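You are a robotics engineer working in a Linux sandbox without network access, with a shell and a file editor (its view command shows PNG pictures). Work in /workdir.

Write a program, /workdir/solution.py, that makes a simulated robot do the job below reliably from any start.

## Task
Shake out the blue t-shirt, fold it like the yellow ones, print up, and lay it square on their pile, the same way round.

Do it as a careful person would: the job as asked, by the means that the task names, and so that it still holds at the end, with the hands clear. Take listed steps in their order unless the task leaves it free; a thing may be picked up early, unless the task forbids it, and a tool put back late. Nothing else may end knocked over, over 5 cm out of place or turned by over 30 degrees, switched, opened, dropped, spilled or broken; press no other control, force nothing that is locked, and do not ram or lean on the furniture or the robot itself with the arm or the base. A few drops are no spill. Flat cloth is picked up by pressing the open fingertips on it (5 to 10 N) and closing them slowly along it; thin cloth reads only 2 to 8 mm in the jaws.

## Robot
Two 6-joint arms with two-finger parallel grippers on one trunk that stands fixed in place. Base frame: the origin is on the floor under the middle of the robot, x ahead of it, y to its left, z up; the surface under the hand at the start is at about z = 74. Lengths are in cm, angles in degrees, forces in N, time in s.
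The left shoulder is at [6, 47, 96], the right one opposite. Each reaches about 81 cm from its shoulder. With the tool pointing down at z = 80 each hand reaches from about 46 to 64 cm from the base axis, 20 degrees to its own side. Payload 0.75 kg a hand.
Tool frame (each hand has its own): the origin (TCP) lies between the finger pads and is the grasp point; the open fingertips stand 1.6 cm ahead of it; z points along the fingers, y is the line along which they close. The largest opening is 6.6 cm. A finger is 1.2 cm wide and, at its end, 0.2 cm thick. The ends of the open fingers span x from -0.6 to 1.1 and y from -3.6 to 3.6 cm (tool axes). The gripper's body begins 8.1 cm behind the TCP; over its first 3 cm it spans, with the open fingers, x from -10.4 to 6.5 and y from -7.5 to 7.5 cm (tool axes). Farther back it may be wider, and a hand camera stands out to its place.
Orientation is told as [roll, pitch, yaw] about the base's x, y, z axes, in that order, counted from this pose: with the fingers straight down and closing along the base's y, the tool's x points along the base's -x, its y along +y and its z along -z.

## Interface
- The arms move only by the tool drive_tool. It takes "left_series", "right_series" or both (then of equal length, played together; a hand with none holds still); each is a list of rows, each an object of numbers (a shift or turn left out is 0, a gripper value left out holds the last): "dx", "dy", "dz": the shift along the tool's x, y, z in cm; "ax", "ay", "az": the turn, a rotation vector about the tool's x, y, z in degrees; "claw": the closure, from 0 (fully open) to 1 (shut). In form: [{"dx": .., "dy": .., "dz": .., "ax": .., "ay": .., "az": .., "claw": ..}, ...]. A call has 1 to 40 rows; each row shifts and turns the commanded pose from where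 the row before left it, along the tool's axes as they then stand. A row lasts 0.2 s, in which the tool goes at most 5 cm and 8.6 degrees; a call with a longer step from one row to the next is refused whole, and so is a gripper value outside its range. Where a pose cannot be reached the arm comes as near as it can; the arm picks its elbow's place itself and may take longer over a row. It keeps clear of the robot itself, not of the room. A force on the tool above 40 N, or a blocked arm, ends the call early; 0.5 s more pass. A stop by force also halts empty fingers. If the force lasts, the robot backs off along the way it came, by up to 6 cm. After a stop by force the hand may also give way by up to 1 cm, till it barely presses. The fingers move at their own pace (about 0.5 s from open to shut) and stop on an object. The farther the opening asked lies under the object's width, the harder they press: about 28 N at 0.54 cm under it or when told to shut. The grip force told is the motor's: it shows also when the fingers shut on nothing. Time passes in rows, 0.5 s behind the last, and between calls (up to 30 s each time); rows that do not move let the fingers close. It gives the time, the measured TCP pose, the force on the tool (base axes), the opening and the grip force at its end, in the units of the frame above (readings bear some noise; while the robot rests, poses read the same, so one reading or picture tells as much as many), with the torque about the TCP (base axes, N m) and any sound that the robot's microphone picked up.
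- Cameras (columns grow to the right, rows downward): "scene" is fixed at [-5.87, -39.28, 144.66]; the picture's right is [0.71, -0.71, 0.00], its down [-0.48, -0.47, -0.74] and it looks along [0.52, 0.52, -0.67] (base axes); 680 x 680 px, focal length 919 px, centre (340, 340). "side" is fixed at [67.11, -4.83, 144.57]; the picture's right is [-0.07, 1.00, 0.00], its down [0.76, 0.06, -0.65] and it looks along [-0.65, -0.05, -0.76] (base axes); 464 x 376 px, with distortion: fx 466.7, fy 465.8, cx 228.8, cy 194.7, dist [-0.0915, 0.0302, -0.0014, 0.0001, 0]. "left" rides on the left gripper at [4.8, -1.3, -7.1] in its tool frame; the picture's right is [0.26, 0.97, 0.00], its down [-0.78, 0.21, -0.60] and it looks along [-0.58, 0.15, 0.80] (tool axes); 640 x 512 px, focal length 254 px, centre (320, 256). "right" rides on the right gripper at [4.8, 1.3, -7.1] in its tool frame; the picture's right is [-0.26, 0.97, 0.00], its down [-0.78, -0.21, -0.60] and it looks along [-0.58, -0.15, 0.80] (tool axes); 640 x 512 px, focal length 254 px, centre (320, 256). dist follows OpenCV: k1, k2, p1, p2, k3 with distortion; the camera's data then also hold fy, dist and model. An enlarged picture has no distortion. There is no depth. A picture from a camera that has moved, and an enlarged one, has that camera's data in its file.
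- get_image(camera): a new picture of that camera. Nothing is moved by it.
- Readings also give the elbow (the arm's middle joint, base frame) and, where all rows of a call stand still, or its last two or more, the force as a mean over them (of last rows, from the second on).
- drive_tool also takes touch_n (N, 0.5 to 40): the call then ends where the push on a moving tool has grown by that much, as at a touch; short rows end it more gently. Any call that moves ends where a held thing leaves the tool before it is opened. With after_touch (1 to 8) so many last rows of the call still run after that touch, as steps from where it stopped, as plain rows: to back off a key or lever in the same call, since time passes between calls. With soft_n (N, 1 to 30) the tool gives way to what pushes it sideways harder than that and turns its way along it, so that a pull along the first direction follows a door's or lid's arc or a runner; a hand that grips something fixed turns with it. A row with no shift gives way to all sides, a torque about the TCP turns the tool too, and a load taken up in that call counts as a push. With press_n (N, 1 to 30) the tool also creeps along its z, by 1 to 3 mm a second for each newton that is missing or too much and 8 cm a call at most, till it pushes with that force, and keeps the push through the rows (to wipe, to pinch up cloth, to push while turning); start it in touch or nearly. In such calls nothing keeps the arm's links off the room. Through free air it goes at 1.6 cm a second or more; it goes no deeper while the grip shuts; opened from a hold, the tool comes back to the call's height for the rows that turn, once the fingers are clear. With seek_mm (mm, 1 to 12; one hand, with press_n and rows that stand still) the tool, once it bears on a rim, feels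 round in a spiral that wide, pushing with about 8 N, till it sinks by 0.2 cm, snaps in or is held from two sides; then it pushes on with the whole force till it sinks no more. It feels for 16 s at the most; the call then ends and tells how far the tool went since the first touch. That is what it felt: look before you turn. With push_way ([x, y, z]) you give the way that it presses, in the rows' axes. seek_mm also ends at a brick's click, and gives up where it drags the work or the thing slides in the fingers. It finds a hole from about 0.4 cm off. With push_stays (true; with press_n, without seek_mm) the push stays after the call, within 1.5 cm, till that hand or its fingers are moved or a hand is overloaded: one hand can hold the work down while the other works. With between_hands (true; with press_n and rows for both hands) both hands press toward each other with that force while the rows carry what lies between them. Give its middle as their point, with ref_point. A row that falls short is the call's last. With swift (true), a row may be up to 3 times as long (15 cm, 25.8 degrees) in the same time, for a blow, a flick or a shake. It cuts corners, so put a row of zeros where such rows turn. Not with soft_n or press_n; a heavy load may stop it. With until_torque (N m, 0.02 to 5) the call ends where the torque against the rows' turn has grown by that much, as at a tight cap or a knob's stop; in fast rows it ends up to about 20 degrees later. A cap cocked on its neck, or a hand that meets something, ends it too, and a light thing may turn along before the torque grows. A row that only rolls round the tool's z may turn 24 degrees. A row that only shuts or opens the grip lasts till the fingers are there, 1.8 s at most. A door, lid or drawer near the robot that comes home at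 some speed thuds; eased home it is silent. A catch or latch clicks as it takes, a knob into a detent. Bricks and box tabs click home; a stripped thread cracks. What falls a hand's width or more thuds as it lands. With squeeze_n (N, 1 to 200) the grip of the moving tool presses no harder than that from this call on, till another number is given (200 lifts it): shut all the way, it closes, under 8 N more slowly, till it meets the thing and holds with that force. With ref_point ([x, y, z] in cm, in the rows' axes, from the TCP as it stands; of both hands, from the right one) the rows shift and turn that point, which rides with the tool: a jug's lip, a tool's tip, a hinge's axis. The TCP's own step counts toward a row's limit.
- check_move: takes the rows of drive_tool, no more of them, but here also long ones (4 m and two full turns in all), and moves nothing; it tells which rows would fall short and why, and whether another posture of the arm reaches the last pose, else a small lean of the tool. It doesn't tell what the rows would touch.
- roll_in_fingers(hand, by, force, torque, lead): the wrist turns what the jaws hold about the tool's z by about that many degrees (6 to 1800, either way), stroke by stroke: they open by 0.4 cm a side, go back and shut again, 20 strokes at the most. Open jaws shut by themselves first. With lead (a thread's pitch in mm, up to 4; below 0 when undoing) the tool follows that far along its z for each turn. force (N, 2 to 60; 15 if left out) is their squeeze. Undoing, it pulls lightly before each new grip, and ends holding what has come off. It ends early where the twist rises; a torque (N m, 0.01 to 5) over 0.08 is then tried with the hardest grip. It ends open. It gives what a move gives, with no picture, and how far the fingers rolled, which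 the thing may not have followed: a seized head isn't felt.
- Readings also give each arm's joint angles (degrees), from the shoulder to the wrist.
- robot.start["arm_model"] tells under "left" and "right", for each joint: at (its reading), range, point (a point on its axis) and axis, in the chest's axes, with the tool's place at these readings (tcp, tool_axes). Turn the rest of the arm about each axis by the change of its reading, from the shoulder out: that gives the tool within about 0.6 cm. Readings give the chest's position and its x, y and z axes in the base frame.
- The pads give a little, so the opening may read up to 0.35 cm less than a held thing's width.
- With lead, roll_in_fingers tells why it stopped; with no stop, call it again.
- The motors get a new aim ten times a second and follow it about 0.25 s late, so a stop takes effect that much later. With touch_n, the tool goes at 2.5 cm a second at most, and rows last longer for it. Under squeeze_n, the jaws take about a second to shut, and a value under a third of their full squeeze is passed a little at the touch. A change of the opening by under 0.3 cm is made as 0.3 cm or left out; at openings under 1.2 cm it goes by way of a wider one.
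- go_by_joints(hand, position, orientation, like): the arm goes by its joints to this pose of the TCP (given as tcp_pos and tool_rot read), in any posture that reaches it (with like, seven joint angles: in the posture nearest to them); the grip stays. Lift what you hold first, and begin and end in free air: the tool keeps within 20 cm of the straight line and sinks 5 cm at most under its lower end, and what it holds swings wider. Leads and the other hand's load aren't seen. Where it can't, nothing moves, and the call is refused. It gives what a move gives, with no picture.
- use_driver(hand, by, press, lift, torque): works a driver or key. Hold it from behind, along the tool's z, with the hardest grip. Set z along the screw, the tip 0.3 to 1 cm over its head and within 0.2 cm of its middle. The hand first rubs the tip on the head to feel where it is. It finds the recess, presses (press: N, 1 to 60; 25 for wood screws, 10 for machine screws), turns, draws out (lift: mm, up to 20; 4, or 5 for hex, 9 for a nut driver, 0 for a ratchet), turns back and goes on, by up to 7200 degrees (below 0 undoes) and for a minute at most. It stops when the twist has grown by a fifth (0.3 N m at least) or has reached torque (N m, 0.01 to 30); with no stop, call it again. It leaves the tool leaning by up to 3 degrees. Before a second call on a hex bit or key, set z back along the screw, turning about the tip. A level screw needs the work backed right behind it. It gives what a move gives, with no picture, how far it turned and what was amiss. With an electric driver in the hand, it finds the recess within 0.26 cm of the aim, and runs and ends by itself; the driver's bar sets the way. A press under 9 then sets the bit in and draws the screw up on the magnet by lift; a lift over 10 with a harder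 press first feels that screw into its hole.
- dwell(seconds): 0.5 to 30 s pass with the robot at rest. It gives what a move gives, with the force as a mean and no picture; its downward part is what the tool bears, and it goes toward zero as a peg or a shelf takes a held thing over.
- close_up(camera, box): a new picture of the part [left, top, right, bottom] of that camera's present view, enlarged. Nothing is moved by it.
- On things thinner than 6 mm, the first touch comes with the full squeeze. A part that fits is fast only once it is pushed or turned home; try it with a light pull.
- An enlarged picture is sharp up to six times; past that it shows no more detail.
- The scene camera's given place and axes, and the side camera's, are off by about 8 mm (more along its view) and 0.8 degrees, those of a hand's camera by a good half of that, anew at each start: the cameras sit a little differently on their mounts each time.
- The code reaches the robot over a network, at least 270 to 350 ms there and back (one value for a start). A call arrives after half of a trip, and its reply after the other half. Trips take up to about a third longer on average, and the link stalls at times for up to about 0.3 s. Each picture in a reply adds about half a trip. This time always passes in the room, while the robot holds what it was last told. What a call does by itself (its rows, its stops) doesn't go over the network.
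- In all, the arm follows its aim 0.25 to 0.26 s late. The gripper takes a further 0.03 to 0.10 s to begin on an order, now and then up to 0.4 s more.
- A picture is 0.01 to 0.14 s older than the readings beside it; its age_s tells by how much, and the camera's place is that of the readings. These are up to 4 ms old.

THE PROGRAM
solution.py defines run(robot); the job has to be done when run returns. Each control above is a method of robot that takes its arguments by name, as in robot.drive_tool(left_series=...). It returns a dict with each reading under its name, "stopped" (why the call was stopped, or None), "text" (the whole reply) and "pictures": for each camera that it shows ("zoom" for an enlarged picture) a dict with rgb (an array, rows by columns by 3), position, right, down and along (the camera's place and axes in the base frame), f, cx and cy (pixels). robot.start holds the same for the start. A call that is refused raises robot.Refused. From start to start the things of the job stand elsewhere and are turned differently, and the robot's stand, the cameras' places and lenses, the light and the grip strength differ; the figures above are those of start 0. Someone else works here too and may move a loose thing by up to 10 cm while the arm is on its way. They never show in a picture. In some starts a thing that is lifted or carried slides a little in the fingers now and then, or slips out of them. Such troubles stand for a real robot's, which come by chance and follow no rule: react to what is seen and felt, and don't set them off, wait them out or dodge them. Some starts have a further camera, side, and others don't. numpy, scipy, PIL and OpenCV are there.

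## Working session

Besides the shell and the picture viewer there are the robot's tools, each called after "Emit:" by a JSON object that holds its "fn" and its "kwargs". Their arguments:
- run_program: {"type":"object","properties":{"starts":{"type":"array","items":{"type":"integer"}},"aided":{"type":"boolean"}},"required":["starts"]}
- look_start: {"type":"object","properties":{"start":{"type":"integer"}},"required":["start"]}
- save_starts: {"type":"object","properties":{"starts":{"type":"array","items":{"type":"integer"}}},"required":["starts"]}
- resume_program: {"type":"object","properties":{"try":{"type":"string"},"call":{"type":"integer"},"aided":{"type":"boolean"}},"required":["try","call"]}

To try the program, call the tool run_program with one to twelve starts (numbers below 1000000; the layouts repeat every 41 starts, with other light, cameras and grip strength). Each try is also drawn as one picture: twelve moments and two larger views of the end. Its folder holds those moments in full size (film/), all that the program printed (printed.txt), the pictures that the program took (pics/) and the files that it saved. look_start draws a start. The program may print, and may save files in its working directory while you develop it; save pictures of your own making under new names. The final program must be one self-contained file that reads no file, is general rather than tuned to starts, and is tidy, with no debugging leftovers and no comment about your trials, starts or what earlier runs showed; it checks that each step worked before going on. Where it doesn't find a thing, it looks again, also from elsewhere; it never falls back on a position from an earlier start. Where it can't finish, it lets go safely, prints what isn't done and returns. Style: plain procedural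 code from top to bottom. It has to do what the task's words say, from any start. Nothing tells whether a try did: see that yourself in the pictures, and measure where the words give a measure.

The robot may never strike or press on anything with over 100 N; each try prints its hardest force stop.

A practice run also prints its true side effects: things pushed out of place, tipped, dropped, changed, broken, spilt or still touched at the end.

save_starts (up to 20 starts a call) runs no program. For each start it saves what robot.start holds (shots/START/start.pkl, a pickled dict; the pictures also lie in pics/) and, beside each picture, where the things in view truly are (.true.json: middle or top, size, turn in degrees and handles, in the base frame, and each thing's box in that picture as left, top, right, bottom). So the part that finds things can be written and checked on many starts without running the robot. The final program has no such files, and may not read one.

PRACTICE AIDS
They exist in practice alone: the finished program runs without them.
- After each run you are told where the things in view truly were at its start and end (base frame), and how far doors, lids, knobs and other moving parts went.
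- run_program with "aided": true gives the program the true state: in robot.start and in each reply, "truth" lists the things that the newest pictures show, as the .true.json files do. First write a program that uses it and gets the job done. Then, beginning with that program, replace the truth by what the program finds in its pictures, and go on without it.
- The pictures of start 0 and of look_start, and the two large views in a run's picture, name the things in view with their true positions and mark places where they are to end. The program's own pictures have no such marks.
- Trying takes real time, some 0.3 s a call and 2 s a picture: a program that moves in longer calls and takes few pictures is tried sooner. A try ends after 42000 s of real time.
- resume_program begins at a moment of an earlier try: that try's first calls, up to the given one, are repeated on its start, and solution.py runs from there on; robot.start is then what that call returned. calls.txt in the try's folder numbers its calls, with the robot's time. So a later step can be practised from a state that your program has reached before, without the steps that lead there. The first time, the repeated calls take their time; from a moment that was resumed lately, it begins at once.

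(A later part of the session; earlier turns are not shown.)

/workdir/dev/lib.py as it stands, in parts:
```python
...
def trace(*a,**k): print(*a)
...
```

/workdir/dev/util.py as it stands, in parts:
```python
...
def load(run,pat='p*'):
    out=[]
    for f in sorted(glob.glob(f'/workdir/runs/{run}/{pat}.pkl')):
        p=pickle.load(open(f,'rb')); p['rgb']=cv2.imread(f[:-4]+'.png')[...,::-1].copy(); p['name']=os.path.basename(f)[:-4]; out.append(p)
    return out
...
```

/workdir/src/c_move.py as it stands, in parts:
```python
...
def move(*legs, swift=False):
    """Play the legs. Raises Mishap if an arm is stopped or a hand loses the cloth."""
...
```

```bash
cd /workdir; python3 -c "
import json,glob
f=sorted(glob.glob('shots/0/pics/*scene*true.json'))[0]; print(json.dumps(json.load(open(f)))[:2500])"; grep -h '^pile' runs/015_start{73,74,75,76}/trace.txt | head -24
```

```text
{"time_s": 0.0, "things": [{"name": "blue t-shirt", "centre": [36.7, -9.7, 77.2], "corners": [[33.3, 2.0, 74.3], [28.9, -1.6, 74.4], [37.3, -22.4, 74.8], [44.6, -17.1, 74.2]], "top_z": 85.1, "own_corners": [[29.1, -7.5, 74.1], [36.2, -9.2, 74.1], [38.1, -20.7, 74.1], [34.0, -0.6, 74.1]], "lies_open": 0.21, "neck": [43.9, -14.6, 74.5], "box": [297, 424, 551, 636]}, {"name": "checked napkin", "centre": [40.2, -43.4, 76.5], "corners": [[36.1, -32.9, 76.1], [34.6, -52.5, 76.0], [40.0, -54.7, 77.2], [43.7, -34.9, 77.1]], "top_z": 81.3, "own_corners": [[38.0, -43.2, 75.2], [38.1, -31.9, 74.4], [40.0, -54.7, 77.2], [36.7, -49.5, 74.0]], "lies_open": 0.19, "box": [671, 672, 680, 680]}, {"name": "folded yellow t-shirt", "centre": [45.3, 36.2, 77.1], "size": [18.9, 22.9, 2.1], "yaw": -76.0, "tilt": 0, "foot_top_z": [76.1, 78.2], "box": [69, 201, 284, 335]}, {"name": "folded yellow t-shirt", "centre":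 [46.6, 36.3, 75.0], "size": [18.9, 22.9, 2.1], "yaw": -79.0, "tilt": 0, "foot_top_z": [73.8, 76.2], "box": [78, 254, 291, 347]}]}
pile [39.21 31.37] 10.68 3.50 22.56 19.12 -35.80
pile [38.57 31.58] 11.23 21.88 18.69
pile [39.84 20.95] -6.11 22.79 18.85
pile [39.82 20.85] -5.74 22.84 18.83
pile [42.33 32.  ] -4.45 22.75 18.78
pile [37.63 32.33] 2.39 22.77 18.82
pile [46.83 34.33] -26.10 3.50 22.34 19.34 -31.80
pile [46.99 34.7 ] -26.38 22.39 18.92
pile [41.92 20.98] -5.19 22.30 18.79
pile [41.9  20.96] -4.26 22.38 18.77
pile [42.43 31.33] -0.74 22.36 18.75
pile [43.65 34.75] -11.45 22.36 18.80
pile [42.52 30.34] -20.27 22.42 18.79
pile [46.58 35.26] -26.53 22.39 18.81
pile [46.11 35.65] 25.58 4.00 22.11 18.72 -31.80
pile [46.05 35.95] 25.40 22.11 18.71
pile [44.2  20.79] -0.29 22.70 18.31
pile [39.73 20.32] -0.79 22.52 18.30
pile [39.1  21.02] -0.24 22.53 18.30
pile [40.98 30.91] 2.95 22.44 18.22
pile [40.75 35.65] 20.88 22.65 18.40
pile [43.28 28.59] 23.04 22.39 18.35
pile [42.3  35.19] 26.63 22.67 18.46
pile [46.27 37.32] 24.52 22.24 18.55
```

```bash
cd /workdir; for s in 73 74 78; do grep -B14 -m1 '^lay ' runs/015_start$s/trace.txt | grep -E '^pinch|goal' | cut -c1-150 | tail -5;  grep '^pinch' runs/015_start$s/trace.txt | sed -n 5p; done; cat dev/mock.py | head -80
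```

```text
      r goal [45.4 -6.8 78.7] err [-0.3 -0.2 -0.1] tilt 38 F [1.4, 2.6, 1.1] w 6.30
      l goal [45.9  4.  75. ] err [ 0.2 -0.2  1.1] tilt 22 F [-6.0, 7.1, 13.7] w 6.09
      r goal [45.4 -6.8 74.7] err [0.4 0.5 1.3] tilt 40 F [-7.1, -6.8, 17.9] w 5.99
      l goal [45.9  4.  75.3] err [ 0.1 -0.4  0.8] tilt 21 F [-5.7, 4.8, 10.5] w 0.87
      r goal [45.4 -6.8 75. ] err [0.5 0.7 1. ] tilt 40 F [-0.6, 0.2, 14.2] w 0.66
pinch [(array([45.9,  3.4]), 87, 21), (array([45.4, -5.8]), 87, 39)]
      r goal [46.2 -5.  78.7] err [-0.   0.1 -0.5] tilt 39 F [-0.9, -0.6, 1.4] w 6.30
      l goal [45.5  5.8 75. ] err [ 0.3 -0.3  0.8] tilt 22 F [-6.7, 6.9, 14.7] w 6.21
      r goal [46.2 -5.  74.7] err [0.5 0.6 1.6] tilt 40 F [-4.9, -4.0, 16.7] w 6.05
      l goal [45.5  5.8 75.3] err [ 0.4 -0.5  0.5] tilt 22 F [-0.4, 0.2, 10.1] w 0.67
      r goal [46.2 -5.  75. ] err [0.5 0.7 1.3] tilt 41 F [4.5, 3.3, 14.3] w 0.70
pinch [(array([45.6,  5.2]), 94, 21), (array([46.2, -4. ]), 94, 39)]
      r goal [45.  -6.2 78.7] err [-0.1 -0.1 -0.3] tilt 39 F [0.8, 0.1, 2.0] w 6.29
      l goal [44.7  4.6 75. ] err [ 0.2 -0.4  1.1] tilt 22 F [0.5, 1.1, 14.9] w 6.03
      r goal [45.  -6.2 74.7] err [0.4 0.5 1.3] tilt 40 F [-2.5, -3.6, 16.0] w 6.23
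      l goal [44.7  4.6 75.3] err [ 0.3 -0.5  0.9] tilt 22 F [-1.1, 1.4, 13.1] w 0.67
      r goal [45.  -6.2 75. ] err [0.5 0.5 1. ] tilt 40 F [2.9, 1.4, 12.8] w 0.78
pinch [(array([44.8,  4. ]), 91, 21), (array([45. , -5.2]), 91, 39)]
"""Kinematic stand-in for the robot: checks limits and that the code runs."""
import sys, os, pickle, json, glob, numpy as np, importlib.util
N=[]; SH=float(os.environ.get('SH',2.0))
def note(*a):
    if a not in N: N.append(a)
def cloud(mod,h,p,f):
    B=mod.BODY; B=np.vstack([B,(B[:,None]+B).reshape(-1,3)[::3]/2,[[0,0,0]]]); pts=mod.joint_axes(h,mod.inverse(h,p,f))[1]
    ring=[a*f[:,0]+b*f[:,1] for a,b in((4,0),(-4,0),(0,4),(0,-4))]
    arm=[p-f[:,2]*z+r for z in (12,16,20,24) for r in ring]+[pts[2]+t*(pts[3]-pts[2])+4*np.array(r) for t in np.arange(0,1.01,.15) for r in((1,0,0),(-1,0,0),(0,1,0),(0,-1,0),(0,0,1),(0,0,-1))]
    return np.vstack([p+B@f.T,arm])
def make(mod,s):
    st=pickle.load(open(f'/workdir/shots/{s}/start.pkl','rb')); th=[]
    for f in glob.glob(f'/workdir/shots/{s}/pics/*true.json'): th+=json.load(open(f))['things']
    st['truth']=th
    class Rb:
        class Refused(Exception): pass
        start=st; t=0
        P={h:(np.array(st[h+'_tcp_pos']),mod.tool_axes(st[h+'_tool_rot'])) for h in mod.HANDS}; W={h:6.6 for h in mod.HANDS}
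        def rd(self):
            r=dict(st); r['time_s']=self.t; r['stopped']=None; r['text']=''
            for h,(p,f) in self.P.items():
                r[h+'_tcp_pos']=p.round(2).tolist(); r[h+'_tool_rot']=mod.Rotation.from_matrix(f@mod.TOOL_DOWN).as_euler('xyz',degrees=True).tolist(); r[h+'_grip_width']=max(self.W[h],.4)
            return r
        def drive_tool(self,swift=False,**k):
            m=3 if swift else 1
            n=len(k.get('left_series') or k.get('right_series')); assert n<=40; worst=99
            for i in range(n):
                for h in mod.HANDS:
                    if not k.get(h+'_series'): continue
                    r=k[h+'_series'][i]; p,f=self.P[h]; d=np.array([r['dx'],r['dy'],r['dz']]); a=np.array([r['ax'],r['ay'],r['az']])
                    assert np.linalg.norm(d)<=5*m and np.linalg.norm(a)<=8.6*m,r
                    q0=mod.inverse(h,p,f); self.P[h]=(p+f@d,f@mod.turn(a)); self.W[h]=6.6*(1-r['claw']); q=mod.inverse(h,*self.P[h])
                    if abs(q-q0).max()>25*m: note('JUMP',sys._getframe(2).f_code.co_name,h)
                    if getattr(mod.S,'pile',None) is not None and not mod.body_clear(self.P[h][0]+[0,0,.6],self.P[h][1]) and sys._getframe(2).f_code.co_name!='slide_pile': note('TOUCH',sys._getframe(2).f_code.co_name,h,*(self.P[h][0].round().tolist() if os.environ.get('WHERE') else ()))
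                d=np.linalg.norm(cloud(mod,'left',*self.P['left'])[:,None]-cloud(mod,'right',*self.P['right']),axis=2).min()
                if d<worst: worst=d; at=[self.P[h][0].round() for h in mod.HANDS]
            if worst<4.5: note('NEAR',sys._getframe(2).f_code.co_name,round(worst))
            self.t+=.2*n+.85
            return self.rd()
        def go_by_joints(self,hand,position,orientation,like): self.P[hand]=(np.array(position),mod.tool_axes(orientation)); return self.rd()
        def get_image(self,camera): self.t+=.5; return {'pictures':{camera:st['pictures'][camera]}}
        def check_move(self,**k): return {'text':''}
        def dwell(self,seconds): return self.rd()
    return Rb()

def poly(mod,pts,ink=None):
    import cv2
    m=np.zeros(mod.GRID.shape[:2],np.uint8); cv2.fillPoly(m,[((np.array(pts)-mod.ORIGIN)*mod.SCALE)[:,::-1].round().astype(np.int32)],1)
    return mod.shape_of(m>0,m<0 if ink is None else np.linalg.norm(mod.GRID-ink,axis=2)<5)
def stub(mod,st):
    S=mod.S; th={t['name']+('U' if t.get('foot_top_z',[0,0])[1]>77 else ''):t for t in st['truth']}
    p=th.get('folded yellow t-shirtU') or dict(centre=[45.5,38.2],yaw=-85); up=mod.heading(p['yaw']+90); c=np.array(p['centre'][:2])
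    mod.calibrate=lambda v:setattr(S,'fingers',{}) or True
    mod.pile_height=lambda v:4.0
    mod.find_pile=lambda v,h:mod.SimpleNamespace(middle=S.pile.middle if S.pile else c,up=S.pile.up if S.pile else up,height=4.0,length=22.2,width=18.6)
    n=th['checked napkin']; ne=max(q[1] for q in n['corners']+n['own_corners'])
    mod.find_clutter=lambda v:(mod.GRID[...,1]<ne)&(mod.GRID[...,1]>-56)&(abs(mod.GRID[...,0]-n['centre'][0])<5)
    mod.show=lambda *a,**k:np.zeros((4,4,3),np.uint8); mod.has_moved=lambda *a:False; mod.creasing=lambda *a:0.02
    own=np.array(th['blue t-shirt']['own_corners'])[:,:2]; Q=mod.turn(mod.UP*(mod.bearing(own[3]-own[2])-mod.bearing([-4.1,20.1])))[:2,:2]
    heap=[own[2]+Q@(np.array(q)-[38.1,-20.7]) for q in [(38.3,-23),(46.2,-19),(44,-11),(43,-2),(36,-0.5),(33.2,1.9),(29,-1.6),(27.5,-8),(32,-19),(36,-18)]]
    half=[(0,16.1),(25.5,16.1),(25.5,19.8),(31,20),(38.3,13),(43.5,5),(42,0)]; full=half+[(u,-v) for u,v in half[-2::-1]]; m=mod.LANE_Y
    s1=[(92-x,y) for x,y in [(62,m+16),(39,m+16),(36,m+20),(33,m+19),(28,m+20),(34,m+10),(36,m),(34,m-10),(28,m-21),(38,m-16),(62,m-16)]]
    flat=[(24.7+u,m+v) for u,v in full]
    ST={'heap':lambda:(heap,None),'s1':lambda:(s1,(53,m)),'flat':lambda:(flat,(50.1,m)),'down':lambda:(flat,None),
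        'far':lambda:([(62-u*.85,m+v) for u,v in full],(40,m)),'fardown':lambda:([(62-u*.85,m+v) for u,v in full],None),
        'side':lambda:([(44+v,3-u*.75) for u,v in full],None),'rope':lambda:([(33,9),(36,11),(50,2),(59,-8),(54,-15),(46,-9)],None),
        'half':lambda:([(24.7+u,m+4.5+min(v,7.3)) for u,v in full],(50.1,m+4.5)),'strip':lambda:([(24.7+u,m+SH+np.clip(v,-8.2,8.2)) for u,v in full],(50.1,m+SH)),
        'top':lambda:(mod.corners_of(S.pile)[[0,1,3,2]],S.pile.middle-5.5*S.pile.up),'wide':lambda:(S.pile.middle+(mod.corners_of(S.pile)[[0,1,3,2]]-S.pile.middle)*1.17,S.pile.middle-5.5*S.pile.up)}
    seq=os.environ.get('SEQ','heap s1 flat half strip top').split()
    mod.find_shirt=lambda v,h:poly(mod,*ST[seq[0]]())
    lg=mod.let_go
    def let_go(*a):
        if len(seq)>1 and sys._getframe(1).f_code.co_name!='clear_hands': seq.pop(0)
        lg(*a)
    mod.let_go=let_go
if __name__=='__main__':
    for s in map(int,sys.argv[1:]):
        d=f'/tmp/mock_start{s}'; os.system(f'rm -rf {d}'); os.makedirs(d); os.chdir(d)
        sp=importlib.util.spec_from_file_location('sol','/workdir/solution.py'); mod=importlib.util.module_from_spec(sp); sp.loader.exec_module(mod)
        r=make(mod,s%41); stub(mod,r.start); mod.run(r); print('  ',s,round(r.t),*N); N.clear()
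```

```bash
cd /workdir; for s in 73 76 80 113; do echo == $s; grep -B9 '^MISHAP' runs/015_start$s/trace.txt | cut -c1-200 | grep -v snap; done; grep -h '^span' runs/015_start7[349]/trace.txt | awk '{printf "%s:%s ", $2,$3}'
```

```text
== 73
STEP lay_on_pile
STEP fold_side
STEP spread_by_hem
hem 99.59 180 [63.01 -6.07]
STEP spread_by_corners
pinch [(array([64.5, 20.7]), -39, 15), (array([ 45.6, -19.4]), -51, 0)]
#212 move 16 real 7743 t 442.4 
      l goal [64.5 20.2 91.9] err [0. 0. 0.] tilt 20 F [-14.0, 5.5, -2.3] w 3.39
      r goal [ 45.  -19.3  86. ] err [0. 0. 0.] tilt 0 F [1.6, 1.1, 2.5] w 3.40
MISHAP an arm fell short
--
#312 move 3 real 10836 t 626.1 
      l goal [61.  18.4 75.1] err [ 0.5 -0.2  1.2] tilt 13 F [-3.1, 0.6, 5.0] w 3.49
      r goal [ 49.4 -19.2  75.1] err [0.1 0.1 0.7] tilt 0 F [-7.1, -4.1, 14.5] w 3.44
#313 move 5 real 10898 t 627.9 
      l goal [59.4 18.  75.4] err [0.9 0.1 0.5] tilt 13 F [14.6, -4.6, 10.9] w 0.18
      r goal [ 49.9 -17.5  75.4] err [ 0.5 -0.3  0.5] tilt 0 F [-8.2, -7.6, 11.7] w 0.80
#314 move 11 real 10961 t 629.6 stopped in row 4 (right hand): the held thing left the tool; the commanded pose is now the measured one
      l goal [58.  18.5 81.3] err [0. 0. 0.] tilt 9 F [-12.4, 6.4, -0.8] w 0.17
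      r goal [ 49.1 -18.1  82.2] err [0. 0. 0.] tilt 3 F [-7.3, -5.0, 1.0] w 0.00
MISHAP the cloth slipped out
== 76
#143 move 2 real 4616 t 279.8 
      l goal [47.6 11.7 83.4] err [ 0.   0.1 -0.1] tilt 0 F [2.9, -1.7, 2.3] w 3.44
      r goal [ 34. -32. 108.] err [ 0.   0.2 -1. ] tilt 2 F [5.7, 2.0, 1.2] w 6.60
#144 move 3 real 4666 t 281.2 
      l goal [47.6 11.7 79.4] err [ 0.2 -0.1  1.1] tilt 0 F [0.3, 0.3, 17.3] w 3.56
      r goal [ 34. -32. 108.] err [ 0.   0.2 -1. ] tilt 2 F [5.2, 2.4, 1.6] w 6.60
#145 move 7 real 4817 t 283.8 
      l goal [47.6 11.7 79.7] err [ 0.2 -0.2  0.5] tilt 1 F [1.5, -0.2, 7.5] w 0.00
      r goal [ 34. -32. 108.] err [-0.   0.2 -1. ] tilt 2 F [4.1, 2.5, 1.3] w 6.60
MISHAP the pinch missed
== 80
#148 move 15 real 5779 t 324.7 
      l goal [ 43.2   1.9 125. ] err [ 0.3 -0.3 -0.8] tilt 49 F [-6.6, 8.2, -7.1] w 0.14
      r goal [ 34. -32. 108.] err [ 0.2  0.2 -0.9] tilt 2 F [2.6, 1.3, -0.7] w 6.59
#149 move 6 real 5880 t 326.9 
      l goal [ 43.2   1.9 125. ] err [ 0.8 -1.  -1.5] tilt 49 F [3.3, -4.6, 3.4] w 0.14
      r goal [ 34. -32. 108.] err [ 0.2  0.2 -0.9] tilt 2 F [2.5, 0.6, 0.2] w 6.59
#150 move 20 real 6003 t 331.1 stopped in row 14 (left hand): the held thing left the tool; the commanded pose is now the measured one
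      l goal [45.4 -6.  91.4] err [0. 0. 0.] tilt 36 F [-3.0, 4.1, -1.0] w 0.00
      r goal [ 34. -32. 108.] err [ 0.2  0.1 -0.9] tilt 2 F [0.2, -0.5, 0.5] w 6.59
MISHAP the cloth slipped out
== 113
pile [41.33 31.43] 2.52 22.16 18.38
pinch [(array([37.4,  7.2]), -24, 0), (array([ 51.7, -15.9]), 6, 0)]
#165 move 12 real 5312 t 343.7 
      l goal [37.4  7.2 85.6] err [-0.1  0.3  0.2] tilt 0 F [1.3, -1.4, 1.8] w 3.46
      r goal [ 51.7 -15.9  85.6] err [-0.2  0.1 -0.2] tilt 0 F [2.2, 1.9, 2.4] w 3.51
moved 8.04 3.72
MISHAP the shirt has been moved
--
#303 move 2 real 10111 t 595.1 
      l goal [42.2 19.3 79.1] err [-0.5  0.1 -0.1] tilt 0 F [0.6, -1.0, 2.6] w 3.43
      r goal [ 63.2 -21.7  79.1] err [-0.7 -0.  -0.5] tilt 8 F [-8.6, -2.9, 1.4] w 3.43
#304 move 3 real 10159 t 596.5 
      l goal [42.2 19.3 75.1] err [-0.1 -0.   0.6] tilt 0 F [-7.3, 5.0, 16.9] w 3.35
      r goal [ 63.1 -21.7  75.1] err [0.6 0.5 1. ] tilt 13 F [8.7, 3.0, 15.3] w 3.43
#305 move 5 real 10239 t 598.5 
      l goal [43.8 18.6 75.4] err [-0.2 -0.   0.4] tilt 0 F [-7.6, 4.5, 10.7] w 0.18
      r goal [ 62.2 -20.2  75.4] err [ 1.  -0.4  0.7] tilt 12 F [1.0, -1.8, 10.1] w 0.00
MISHAP the pinch missed
29.40:1.68 32.80:17.70 36.20:17.90 39.60:16.70 43.00:13.10 29.40:3.88 32.80:22.80 36.20:32.30 43.00:14.20 39.60:16.00 43.00:14.10 32.80:13.40 36.20:20.90 39.60:23.20 43.00:34.80 39.60:15.80 43.00:14.90 29.40:9.88 32.80:17.10 36.20:16.40 39.60:15.00 43.00:11.40 29.40:16.60 32.80:24.20 32.80:16.60 36.20:17.00 39.60:24.40 43.00:14.00 39.60:15.40 43.00:15.10 43.00:13.20 43.00:13.20 43.00:12.80 39.60:16.00 43.00:13.90 43.00:13.40 29.40:4.59 32.80:18.40 36.20:15.40 39.60:14.80 43.00:13.00 29.40:11.49 32.80:23.60 36.20:33.70 39.60:14.60 43.00:14.80 43.00:14.20 43.00:13.70 43.00:14.40 32.80:5.00 36.20:16.30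 39.60:19.90 43.00:25.40 43.00:13.20 43.00:13.70 36.20:18.10 39.60:21.90 43.00:28.60 
```

```bash
cd /workdir; grep -B22 -m1 '^MISHAP' runs/015_start73/trace.txt | head -12 | cut -c1-200; sed -n '210,214p' runs/015_start73/calls.txt | cut -c1-400; grep -A12 -m1 '^MISHAP' runs/015_start73/trace.txt | cut -c1-200
```

```text
      l goal [61.8 18.7 97. ] err [-0.3 -0.   4.2] tilt 22 F [12.9, -6.0, 3.5] w 6.58
      r goal [ 61.8 -21.5  97. ] err [ 0.   0.1 -2.4] tilt 14 F [14.8, 7.4, 2.3] w 6.59
#206 move 10 real 7714 t 432.7 
      l goal [ 56.  13. 112.] err [-1.2  0.2  3.2] tilt 35 F [1.4, 0.1, -1.6] w 6.58
      r goal [ 56. -16. 112.] err [ 0.2  0.4 -2.6] tilt 26 F [-1.8, -1.3, -4.6] w 6.59
#207 snap left
#208 snap right
#209 move 6 real 7724 t 435.7 
      l goal [ 33.  12. 116.] err [-1.4  0.1  3.2] tilt 25 F [5.2, -5.9, 5.6] w 6.58
      r goal [ 33. -18. 116.] err [ 0.3  0.4 -0.6] tilt 19 F [4.4, 4.1, 3.9] w 6.59
#210 snap left
#211 snap right
210 436.0 s get_image
211 436.6 s get_image
212 442.4 s drive_tool
213 444.6 s drive_tool
214 445.7 s go_by_joints
MISHAP an arm fell short
#213 move 7 real 7749 t 444.6 
      l goal [64.5 20.2 97. ] err [ 0.1  0.  -2.6] tilt 21 F [15.4, -6.3, 2.0] w 6.57
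      r goal [ 45.  -19.3  97. ] err [-0.2  0.1 -2.2] tilt 3 F [-1.0, -0.9, -3.1] w 6.57
#214 anchor left real 7751 t 445.7 
      l goal [64.5 20.2 97. ] err [-0.2  0.1 -1.4] tilt 21 F [-12.9, 5.7, -1.8] w 6.57
      r goal [ 45.  -19.3  97. ] err [-0.2  0.  -2.1] tilt 3 F [-2.2, -0.6, -3.7] w 6.57
#215 anchor right real 7754 t 446.7 
      l goal [64.5 20.2 97. ] err [-0.1  0.1 -1.1] tilt 22 F [2.9, -0.5, 2.2] w 6.57
      r goal [ 45.  -19.3  97. ] err [-0.1  0.1 -2. ] tilt 3 F [6.3, 4.4, -0.2] w 6.57
#216 move 13 real 7763 t 450.4 
      l goal [ 56.  13. 112.] err [ 0.6 -0.2 -2.8] tilt 29 F [-2.1, 1.2, -4.2] w 6.57
      r goal [ 56. -16. 112.] err [-0.1  0.1 -0.9] tilt 28 F [-10.0, -7.0, -6.6] w 6.57
```

```bash
cd /workdir; awk '/^#19[3-9]|^#20[0-6]/{p=1} /^#207/{p=0} p' runs/015_start73/trace.txt | grep -v snap | cut -c1-180; python3 - <<'E'
import re,glob,numpy as np
for f in sorted(glob.glob('/workdir/runs/01[45]_*/trace.txt')):
    t=open(f).read(); o=[]
    for m in re.finditer(r'#(\d+) move.*\n.*err \[(.*?)\].*\n.*err \[(.*?)\]',t):
        for k in (2,3):
            e=np.array(m.group(k).split(),float)
            if np.abs(e[:2]).max()>2.6 or e[2]>2.6 or e[2]<-3.8: o.append((m.group(1),'lr'[k-2],e.tolist()))
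    if o: print(f[14:26],o[:5],len(o))
E
```

```text
seen 663.48 34.08
STEP lay_on_pile
STEP fold_side
STEP spread_by_hem
hem 113.47 34 [45.94 -8.71]
STEP spread_by_corners
pinch [(array([58.5, 20.3]), -22, 0), (array([ 49.9, -15.8]), -52, 0)]
#194 move 14 real 7251 t 409.4 
      l goal [58.5 20.3 85.6] err [-0.3  0.2 -1.1] tilt 2 F [-13.8, 6.3, 0.3] w 3.42
      r goal [ 49.9 -15.8  85.6] err [-0.4  0.2 -0.1] tilt 1 F [2.1, 1.7, 2.2] w 3.49
moved 0.00 0.00
#197 move 2 real 7260 t 411.7 
      l goal [58.5 20.3 79.1] err [ 0.1 -0.1 -0.1] tilt 0 F [3.4, -1.0, 1.5] w 3.42
      r goal [ 49.9 -15.8  79.1] err [-0.4  0.1 -0.2] tilt 1 F [2.6, 1.6, 2.0] w 3.49
#198 move 3 real 7288 t 413.2 
      l goal [58.5 20.3 75.1] err [ 0.1 -0.1  0.6] tilt 0 F [0.5, 0.2, 14.7] w 3.42
      r goal [ 49.9 -15.8  75.1] err [-0.1  0.3  0.6] tilt 0 F [-8.4, -4.9, 13.5] w 3.44
#199 move 5 real 7329 t 415.0 
      l goal [57.8 18.7 75.4] err [0.3 0.5 0.3] tilt 1 F [-10.5, 8.5, 8.5] w 0.18
      r goal [ 51.3 -14.8  75.4] err [-0.1  0.1  0.3] tilt 0 F [-10.6, -6.9, 11.4] w 0.18
#200 move 11 real 7400 t 418.1 
      l goal [ 39.   16.7 113.6] err [ 0.1 -0.2 -1.2] tilt 2 F [-6.4, 5.7, -5.6] w 0.18
      r goal [ 39.  -19.5 113.6] err [ 0.4  0.5 -1.7] tilt 2 F [-4.6, -2.2, -4.9] w 0.18
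#201 move 1 real 7419 t 419.3 
      l goal [ 39.   18.4 113.6] err [ 0.5 -0.7 -1.7] tilt 3 F [8.8, -8.2, 5.3] w 0.18
      r goal [ 39.  -21.2 113.6] err [ 0.7  0.6 -1.6] tilt 2 F [8.3, 7.8, 4.9] w 0.18
span 39.60 16.00
#202 move 1 real 7437 t 420.3 
      l goal [ 39.   20.1 113.6] err [ 0.5 -0.6 -1.6] tilt 3 F [8.5, -7.1, 5.9] w 0.18
      r goal [ 39.  -22.9 113.6] err [ 0.6  0.7 -1.5] tilt 2 F [8.0, 7.0, 5.7] w 0.18
span 43.00 14.10
#203 move 6 real 7495 t 422.6 
      l goal [ 39.   20.1 115.6] err [ 0.1 -0.1 -0.3] tilt 1 F [-9.0, 7.0, -8.7] w 0.18
      r goal [ 39.  -22.9 115.6] err [-0.  -0.1 -0.5] tilt 1 F [-7.2, -5.1, -7.0] w 0.18
#204 move 17 real 7622 t 426.9 
      l goal [61.8 18.7 78.9] err [ 0.8 -0.7  4.5] tilt 11 F [-33.9, 17.2, 6.2] w 0.18
      r goal [ 61.8 -21.5  78.9] err [-0.4 -0.  -0.9] tilt 5 F [-12.8, -5.7, 0.4] w 0.18
#205 move 8 real 7707 t 429.8 
      l goal [61.8 18.7 97. ] err [-0.3 -0.   4.2] tilt 22 F [12.9, -6.0, 3.5] w 6.58
      r goal [ 61.8 -21.5  97. ] err [ 0.   0.1 -2.4] tilt 14 F [14.8, 7.4, 2.3] w 6.59
#206 move 10 real 7714 t 432.7 
      l goal [ 56.  13. 112.] err [-1.2  0.2  3.2] tilt 35 F [1.4, 0.1, -1.6] w 6.58
      r goal [ 56. -16. 112.] err [ 0.2  0.4 -2.6] tilt 26 F [-1.8, -1.3, -4.6] w 6.59
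014_start101 [('98', 'r', [0.4, -0.3, -4.4]), ('178', 'l', [-0.4, 0.1, -3.9])] 2
014_start61/ [('80', 'l', [0.2, 0.4, -4.4]), ('95', 'r', [0.3, -0.3, -4.3])] 2
014_start62/ [('80', 'l', [0.5, 0.1, -4.0]), ('95', 'r', [0.2, -0.3, -4.1])] 2
014_start64/ [('95', 'r', [0.2, -0.7, -4.2])] 1
014_start65/ [('80', 'l', [0.4, -0.2, -4.4]), ('95', 'r', [0.3, -0.5, -4.1])] 2
014_start67/ [('91', 'l', [0.3, 0.0, -3.9]), ('106', 'r', [0.4, -0.4, -4.2])] 2
014_start70/ [('47', 'l', [-0.2, -0.5, -4.0]), ('80', 'l', [0.4, 0.2, -4.4]), ('95', 'r', [0.3, -0.3, -4.1]), ('161', 'r', [0.1, 0.1, -4.1])] 4
014_start71/ [('79', 'l', [0.4, 0.2, -4.2]), ('94', 'r', [0.2, -0.3, -3.9])] 2
014_start72/ [('105', 'r', [0.5, -0.5, -4.5])] 1
014_start85/ [('89', 'l', [0.2, 0.4, -4.1]), ('104', 'r', [0.3, -0.5, -4.6])] 2
014_start96/ [('95', 'r', [0.3, -0.2, -4.0])] 1
015_start102 [('78', 'l', [0.8, -0.2, -4.1]), ('93', 'r', [0.4, -0.4, -4.5]), ('125', 'l', [0.2, -0.1, -4.2]), ('173', 'l', [0.5, -0.1, -4.6]), ('188', 'r', [0.3, -0.4, -4.6])] 6
015_start111 [('80', 'l', [0.5, 0.3, -4.2]), ('95', 'r', [0.3, -0.5, -4.2]), ('204', 'l', [-0.2, -0.1, -3.9]), ('236', 'r', [-0.4, 0.3, -4.3])] 4
015_start113 [('80', 'l', [0.2, 0.2, -4.4]), ('95', 'r', [0.2, -0.3, -3.9]), ('239', 'r', [-0.1, -0.1, -3.9])] 3
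015_start137 [('47', 'r', [-0.0, -0.1, -4.0]), ('80', 'l', [0.2, 0.3, -4.3]), ('95', 'r', [0.4, 0.0, -4.9]), ('226', 'r', [-0.1, 0.0, -3.9]), ('258', 'l', [0.4, 0.1, -4.4])] 6
015_start142 [('98', 'r', [0.2, -0.5, -4.5]), ('178', 'l', [-0.0, 0.0, -3.9]), ('297', 'r', [-0.2, -0.2, -4.5])] 3
015_start73/ [('80', 'l', [-0.0, 0.5, -4.3]), ('95', 'r', [0.3, -0.2, -4.2]), ('204', 'l', [0.8, -0.7, 4.5]), ('205', 'l', [-0.3, -0.0, 4.2]), ('206', 'l', [-1.2, 0.2, 3.2])] 6
015_start74/ [('47', 'r', [0.1, -0.2, -3.9]), ('80', 'l', [0.3, 0.2, -4.0]), ('95', 'r', [0.3, -0.1, -4.5]), ('169', 'l', [-0.0, -0.3, -4.4]), ('205', 'l', [0.1, -0.2, -4.0])] 10
015_start75/ [('80', 'l', [0.4, 0.4, -4.4]), ('95', 'r', [0.1, -0.3, -4.0]), ('210', 'r', [0.1, -0.2, -3.9])] 3
015_start76/ [('103', 'r', [0.2, -0.2, -4.4]), ('191', 'r', [0.1, -0.1, -4.2]), ('192', 'r', [0.9, 0.2, -4.1]), ('209', 'l', [-0.3, -0.0, -3.9]), ('209', 'r', [0.4, 0.2, -4.5])] 10
015_start78/ [('242', 'r', [-0.1, -0.1, -4.1])] 1
015_start79/ [('90', 'l', [0.2, 0.2, -4.1]), ('105', 'r', [0.4, -0.4, -4.2]), ('182', 'l', [-0.1, 0.1, -4.3]), ('182', 'r', [0.0, 0.4, -4.7]), ('183', 'r', [0.7, 0.4, -4.3])] 24
015_start80/ [('90', 'l', [0.5, 0.1, -4.1]), ('105', 'r', [0.3, -0.3, -4.1]), ('182', 'r', [-0.1, 0.2, -4.2]), ('183', 'r', [0.7, 0.4, -4.1]), ('199', 'r', [0.1, 0.1, -3.9])] 12
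```

```bash
cd /workdir; awk '/^#71 /{p=1} /^#97 /{p=0} p' runs/015_start74/trace.txt | grep -v -E 'snap|STEP' | cut -c1-150
```

```text
seen 1414.44 79.24
lie [24.89 -0.99] 0.20 halves [15.67 16.25] length 43.76 ink 25.61 ['left', 'right'] []
lie [24.89 -0.99] 0.20 halves [15.67 16.25] length 43.76 ink 25.61 ['left', 'right'] []
pinch [(array([63.9,  6.2]), -20, 39), (array([26.4,  6.1]), 0, 0)]
#72 move 13 real 2145 t 141.5 
      l goal [62.9  6.6 85.2] err [ 0.  -0.2 -0.4] tilt 38 F [1.5, -1.4, 2.1] w 3.97
      r goal [26.4  6.1 85.6] err [-0.1 -0.3 -0.2] tilt 0 F [0.9, 1.8, 1.6] w 3.90
moved 0.00 0.00
#75 move 2 real 2153 t 143.9 
      l goal [62.9  6.6 78.7] err [-0.2 -0.1 -0.3] tilt 38 F [3.1, -1.5, 2.3] w 3.97
      r goal [26.4  6.1 79.1] err [-0.1 -0.3 -0.3] tilt 0 F [1.2, 1.4, 2.9] w 3.90
#76 move 3 real 2174 t 145.4 
      l goal [62.9  6.6 74.7] err [ 0.4 -0.3  1.2] tilt 40 F [-8.6, 7.9, 14.4] w 3.97
      r goal [26.4  6.1 75.1] err [0.1 0.2 0.8] tilt 0 F [-3.9, -10.5, 11.9] w 3.90
#77 move 7 real 2505 t 153.3 
      l goal [62.9  6.6 75. ] err [ 0.5 -0.4  0.9] tilt 40 F [-3.2, 2.2, 12.8] w 0.45
      r goal [26.4  6.1 75.4] err [0.2 0.4 0.5] tilt 1 F [1.0, -0.4, 11.5] w 0.48
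fold 11.70 2.10
#78 move 16 real 2655 t 157.4 
      l goal [63.4  3.4 80. ] err [-0.2 -0.2 -1.4] tilt 40 F [-11.0, 7.8, 1.4] w 0.42
      r goal [26.   2.7 80.4] err [ 0.1 -0.3 -0.6] tilt 1 F [-3.0, -8.6, 0.6] w 0.45
#79 move 6 real 2729 t 159.5 
      l goal [63.6  8.8 77.2] err [-0.1 -0.1 -0.8] tilt 29 F [-7.8, 4.1, 2.3] w 0.42
      r goal [26.   8.2 77.4] err [ 0.  -0.1 -0.8] tilt 1 F [-3.6, -12.6, 2.4] w 0.45
#80 move 9 real 2792 t 162.4 
      l goal [63.6  8.8 97. ] err [ 0.3  0.2 -4. ] tilt 34 F [9.1, -5.2, -0.5] w 6.56
      r goal [26.   8.2 97. ] err [-0.1  0.1 -3.2] tilt 5 F [-0.5, 1.3, -2.6] w 6.59
#81 move 11 real 2800 t 165.6 
      l goal [ 56.  13. 112.] err [ 0.5 -0.4 -3.7] tilt 28 F [0.0, 0.3, -3.6] w 6.56
      r goal [ 56. -16. 112.] err [ 0.1  0.1 -0.9] tilt 28 F [-9.8, -7.6, -6.3] w 6.59
#84 move 6 real 2810 t 168.7 
      l goal [ 33.  12. 116.] err [ 0.7 -0.4 -1.5] tilt 18 F [5.1, -6.8, 4.0] w 6.56
      r goal [ 33. -18. 116.] err [ 0.6  0.4 -0.9] tilt 19 F [4.2, 4.7, 4.2] w 6.59
seen 1025.00 72.52
lie [25.16  1.86] 1.86 halves [ 6.77 15.55] length 43.60 ink 25.45 ['right'] ['left']
lie [25.16  1.86] 1.86 halves [ 6.77 15.55] length 43.60 ink 25.45 ['right'] ['left']
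pinch [(array([26.9, -6. ]), 2, 0), (array([63. , -4.8]), 22, 39)]
#87 move 14 real 2826 t 174.2 
      l goal [26.9 -6.  85.6] err [0.1 0.1 0. ] tilt 1 F [0.8, -2.0, 1.8] w 3.97
      r goal [62.1 -5.2 85.2] err [-0.2  0.3 -0.5] tilt 38 F [1.1, 1.8, 2.0] w 3.97
moved 0.00 0.00
#90 move 2 real 2835 t 176.6 
      l goal [26.9 -6.  79.1] err [ 0.1  0.2 -0. ] tilt 0 F [-0.1, -2.2, 2.6] w 3.97
      r goal [62.1 -5.2 78.7] err [-0.4  0.1 -0.4] tilt 38 F [1.1, 1.1, 2.2] w 3.97
#91 move 3 real 2855 t 178.1 
      l goal [26.9 -6.  75.1] err [ 0.  -0.   0.5] tilt 0 F [-1.9, 7.3, 13.0] w 3.97
      r goal [62.  -5.2 74.7] err [0.5 0.5 1.4] tilt 41 F [-7.4, -5.8, 14.8] w 3.97
#92 move 7 real 3015 t 181.9 
      l goal [26.9 -6.  75.4] err [ 0.2 -0.3  0.3] tilt 0 F [-2.9, 9.1, 7.9] w 0.32
      r goal [62.  -5.2 75. ] err [0.6 0.5 1.1] tilt 42 F [-3.5, -1.3, 11.0] w 0.29
fold 11.70 1.00
#93 move 15 real 3207 t 185.9 
      l goal [26.4 -1.5 80.4] err [-0.1  0.3 -0.5] tilt 1 F [-2.7, 7.0, 1.6] w 0.32
      r goal [62.4 -1.  79.9] err [-0.2  0.  -2. ] tilt 44 F [4.7, 4.6, -0.8] w 0.29
#94 move 6 real 3280 t 187.9 
      l goal [26.5 -7.  77.4] err [ 0.1  0.  -0.7] tilt 1 F [-5.5, 12.2, 2.1] w 0.32
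      r goal [62.7 -6.4 77.1] err [-0.3  0.9 -0.9] tilt 34 F [-0.8, 2.2, 5.8] w 0.29
#95 move 9 real 3337 t 190.7 
      l goal [26.5 -7.  97. ] err [-0.3 -0.5 -3.4] tilt 3 F [-0.2, 0.5, -2.2] w 6.59
      r goal [62.7 -6.4 97. ] err [ 0.3 -0.1 -4.5] tilt 35 F [-0.2, 0.0, -2.9] w 6.59
#96 move 11 real 3345 t 193.7 
      l goal [ 33.  12. 116.] err [ 0.4 -0.8 -2. ] tilt 17 F [1.7, -4.0, -1.3] w 6.59
      r goal [ 33. -18. 116.] err [ 0.4  0.4 -1.4] tilt 18 F [4.4, 4.7, 3.3] w 6.59
```

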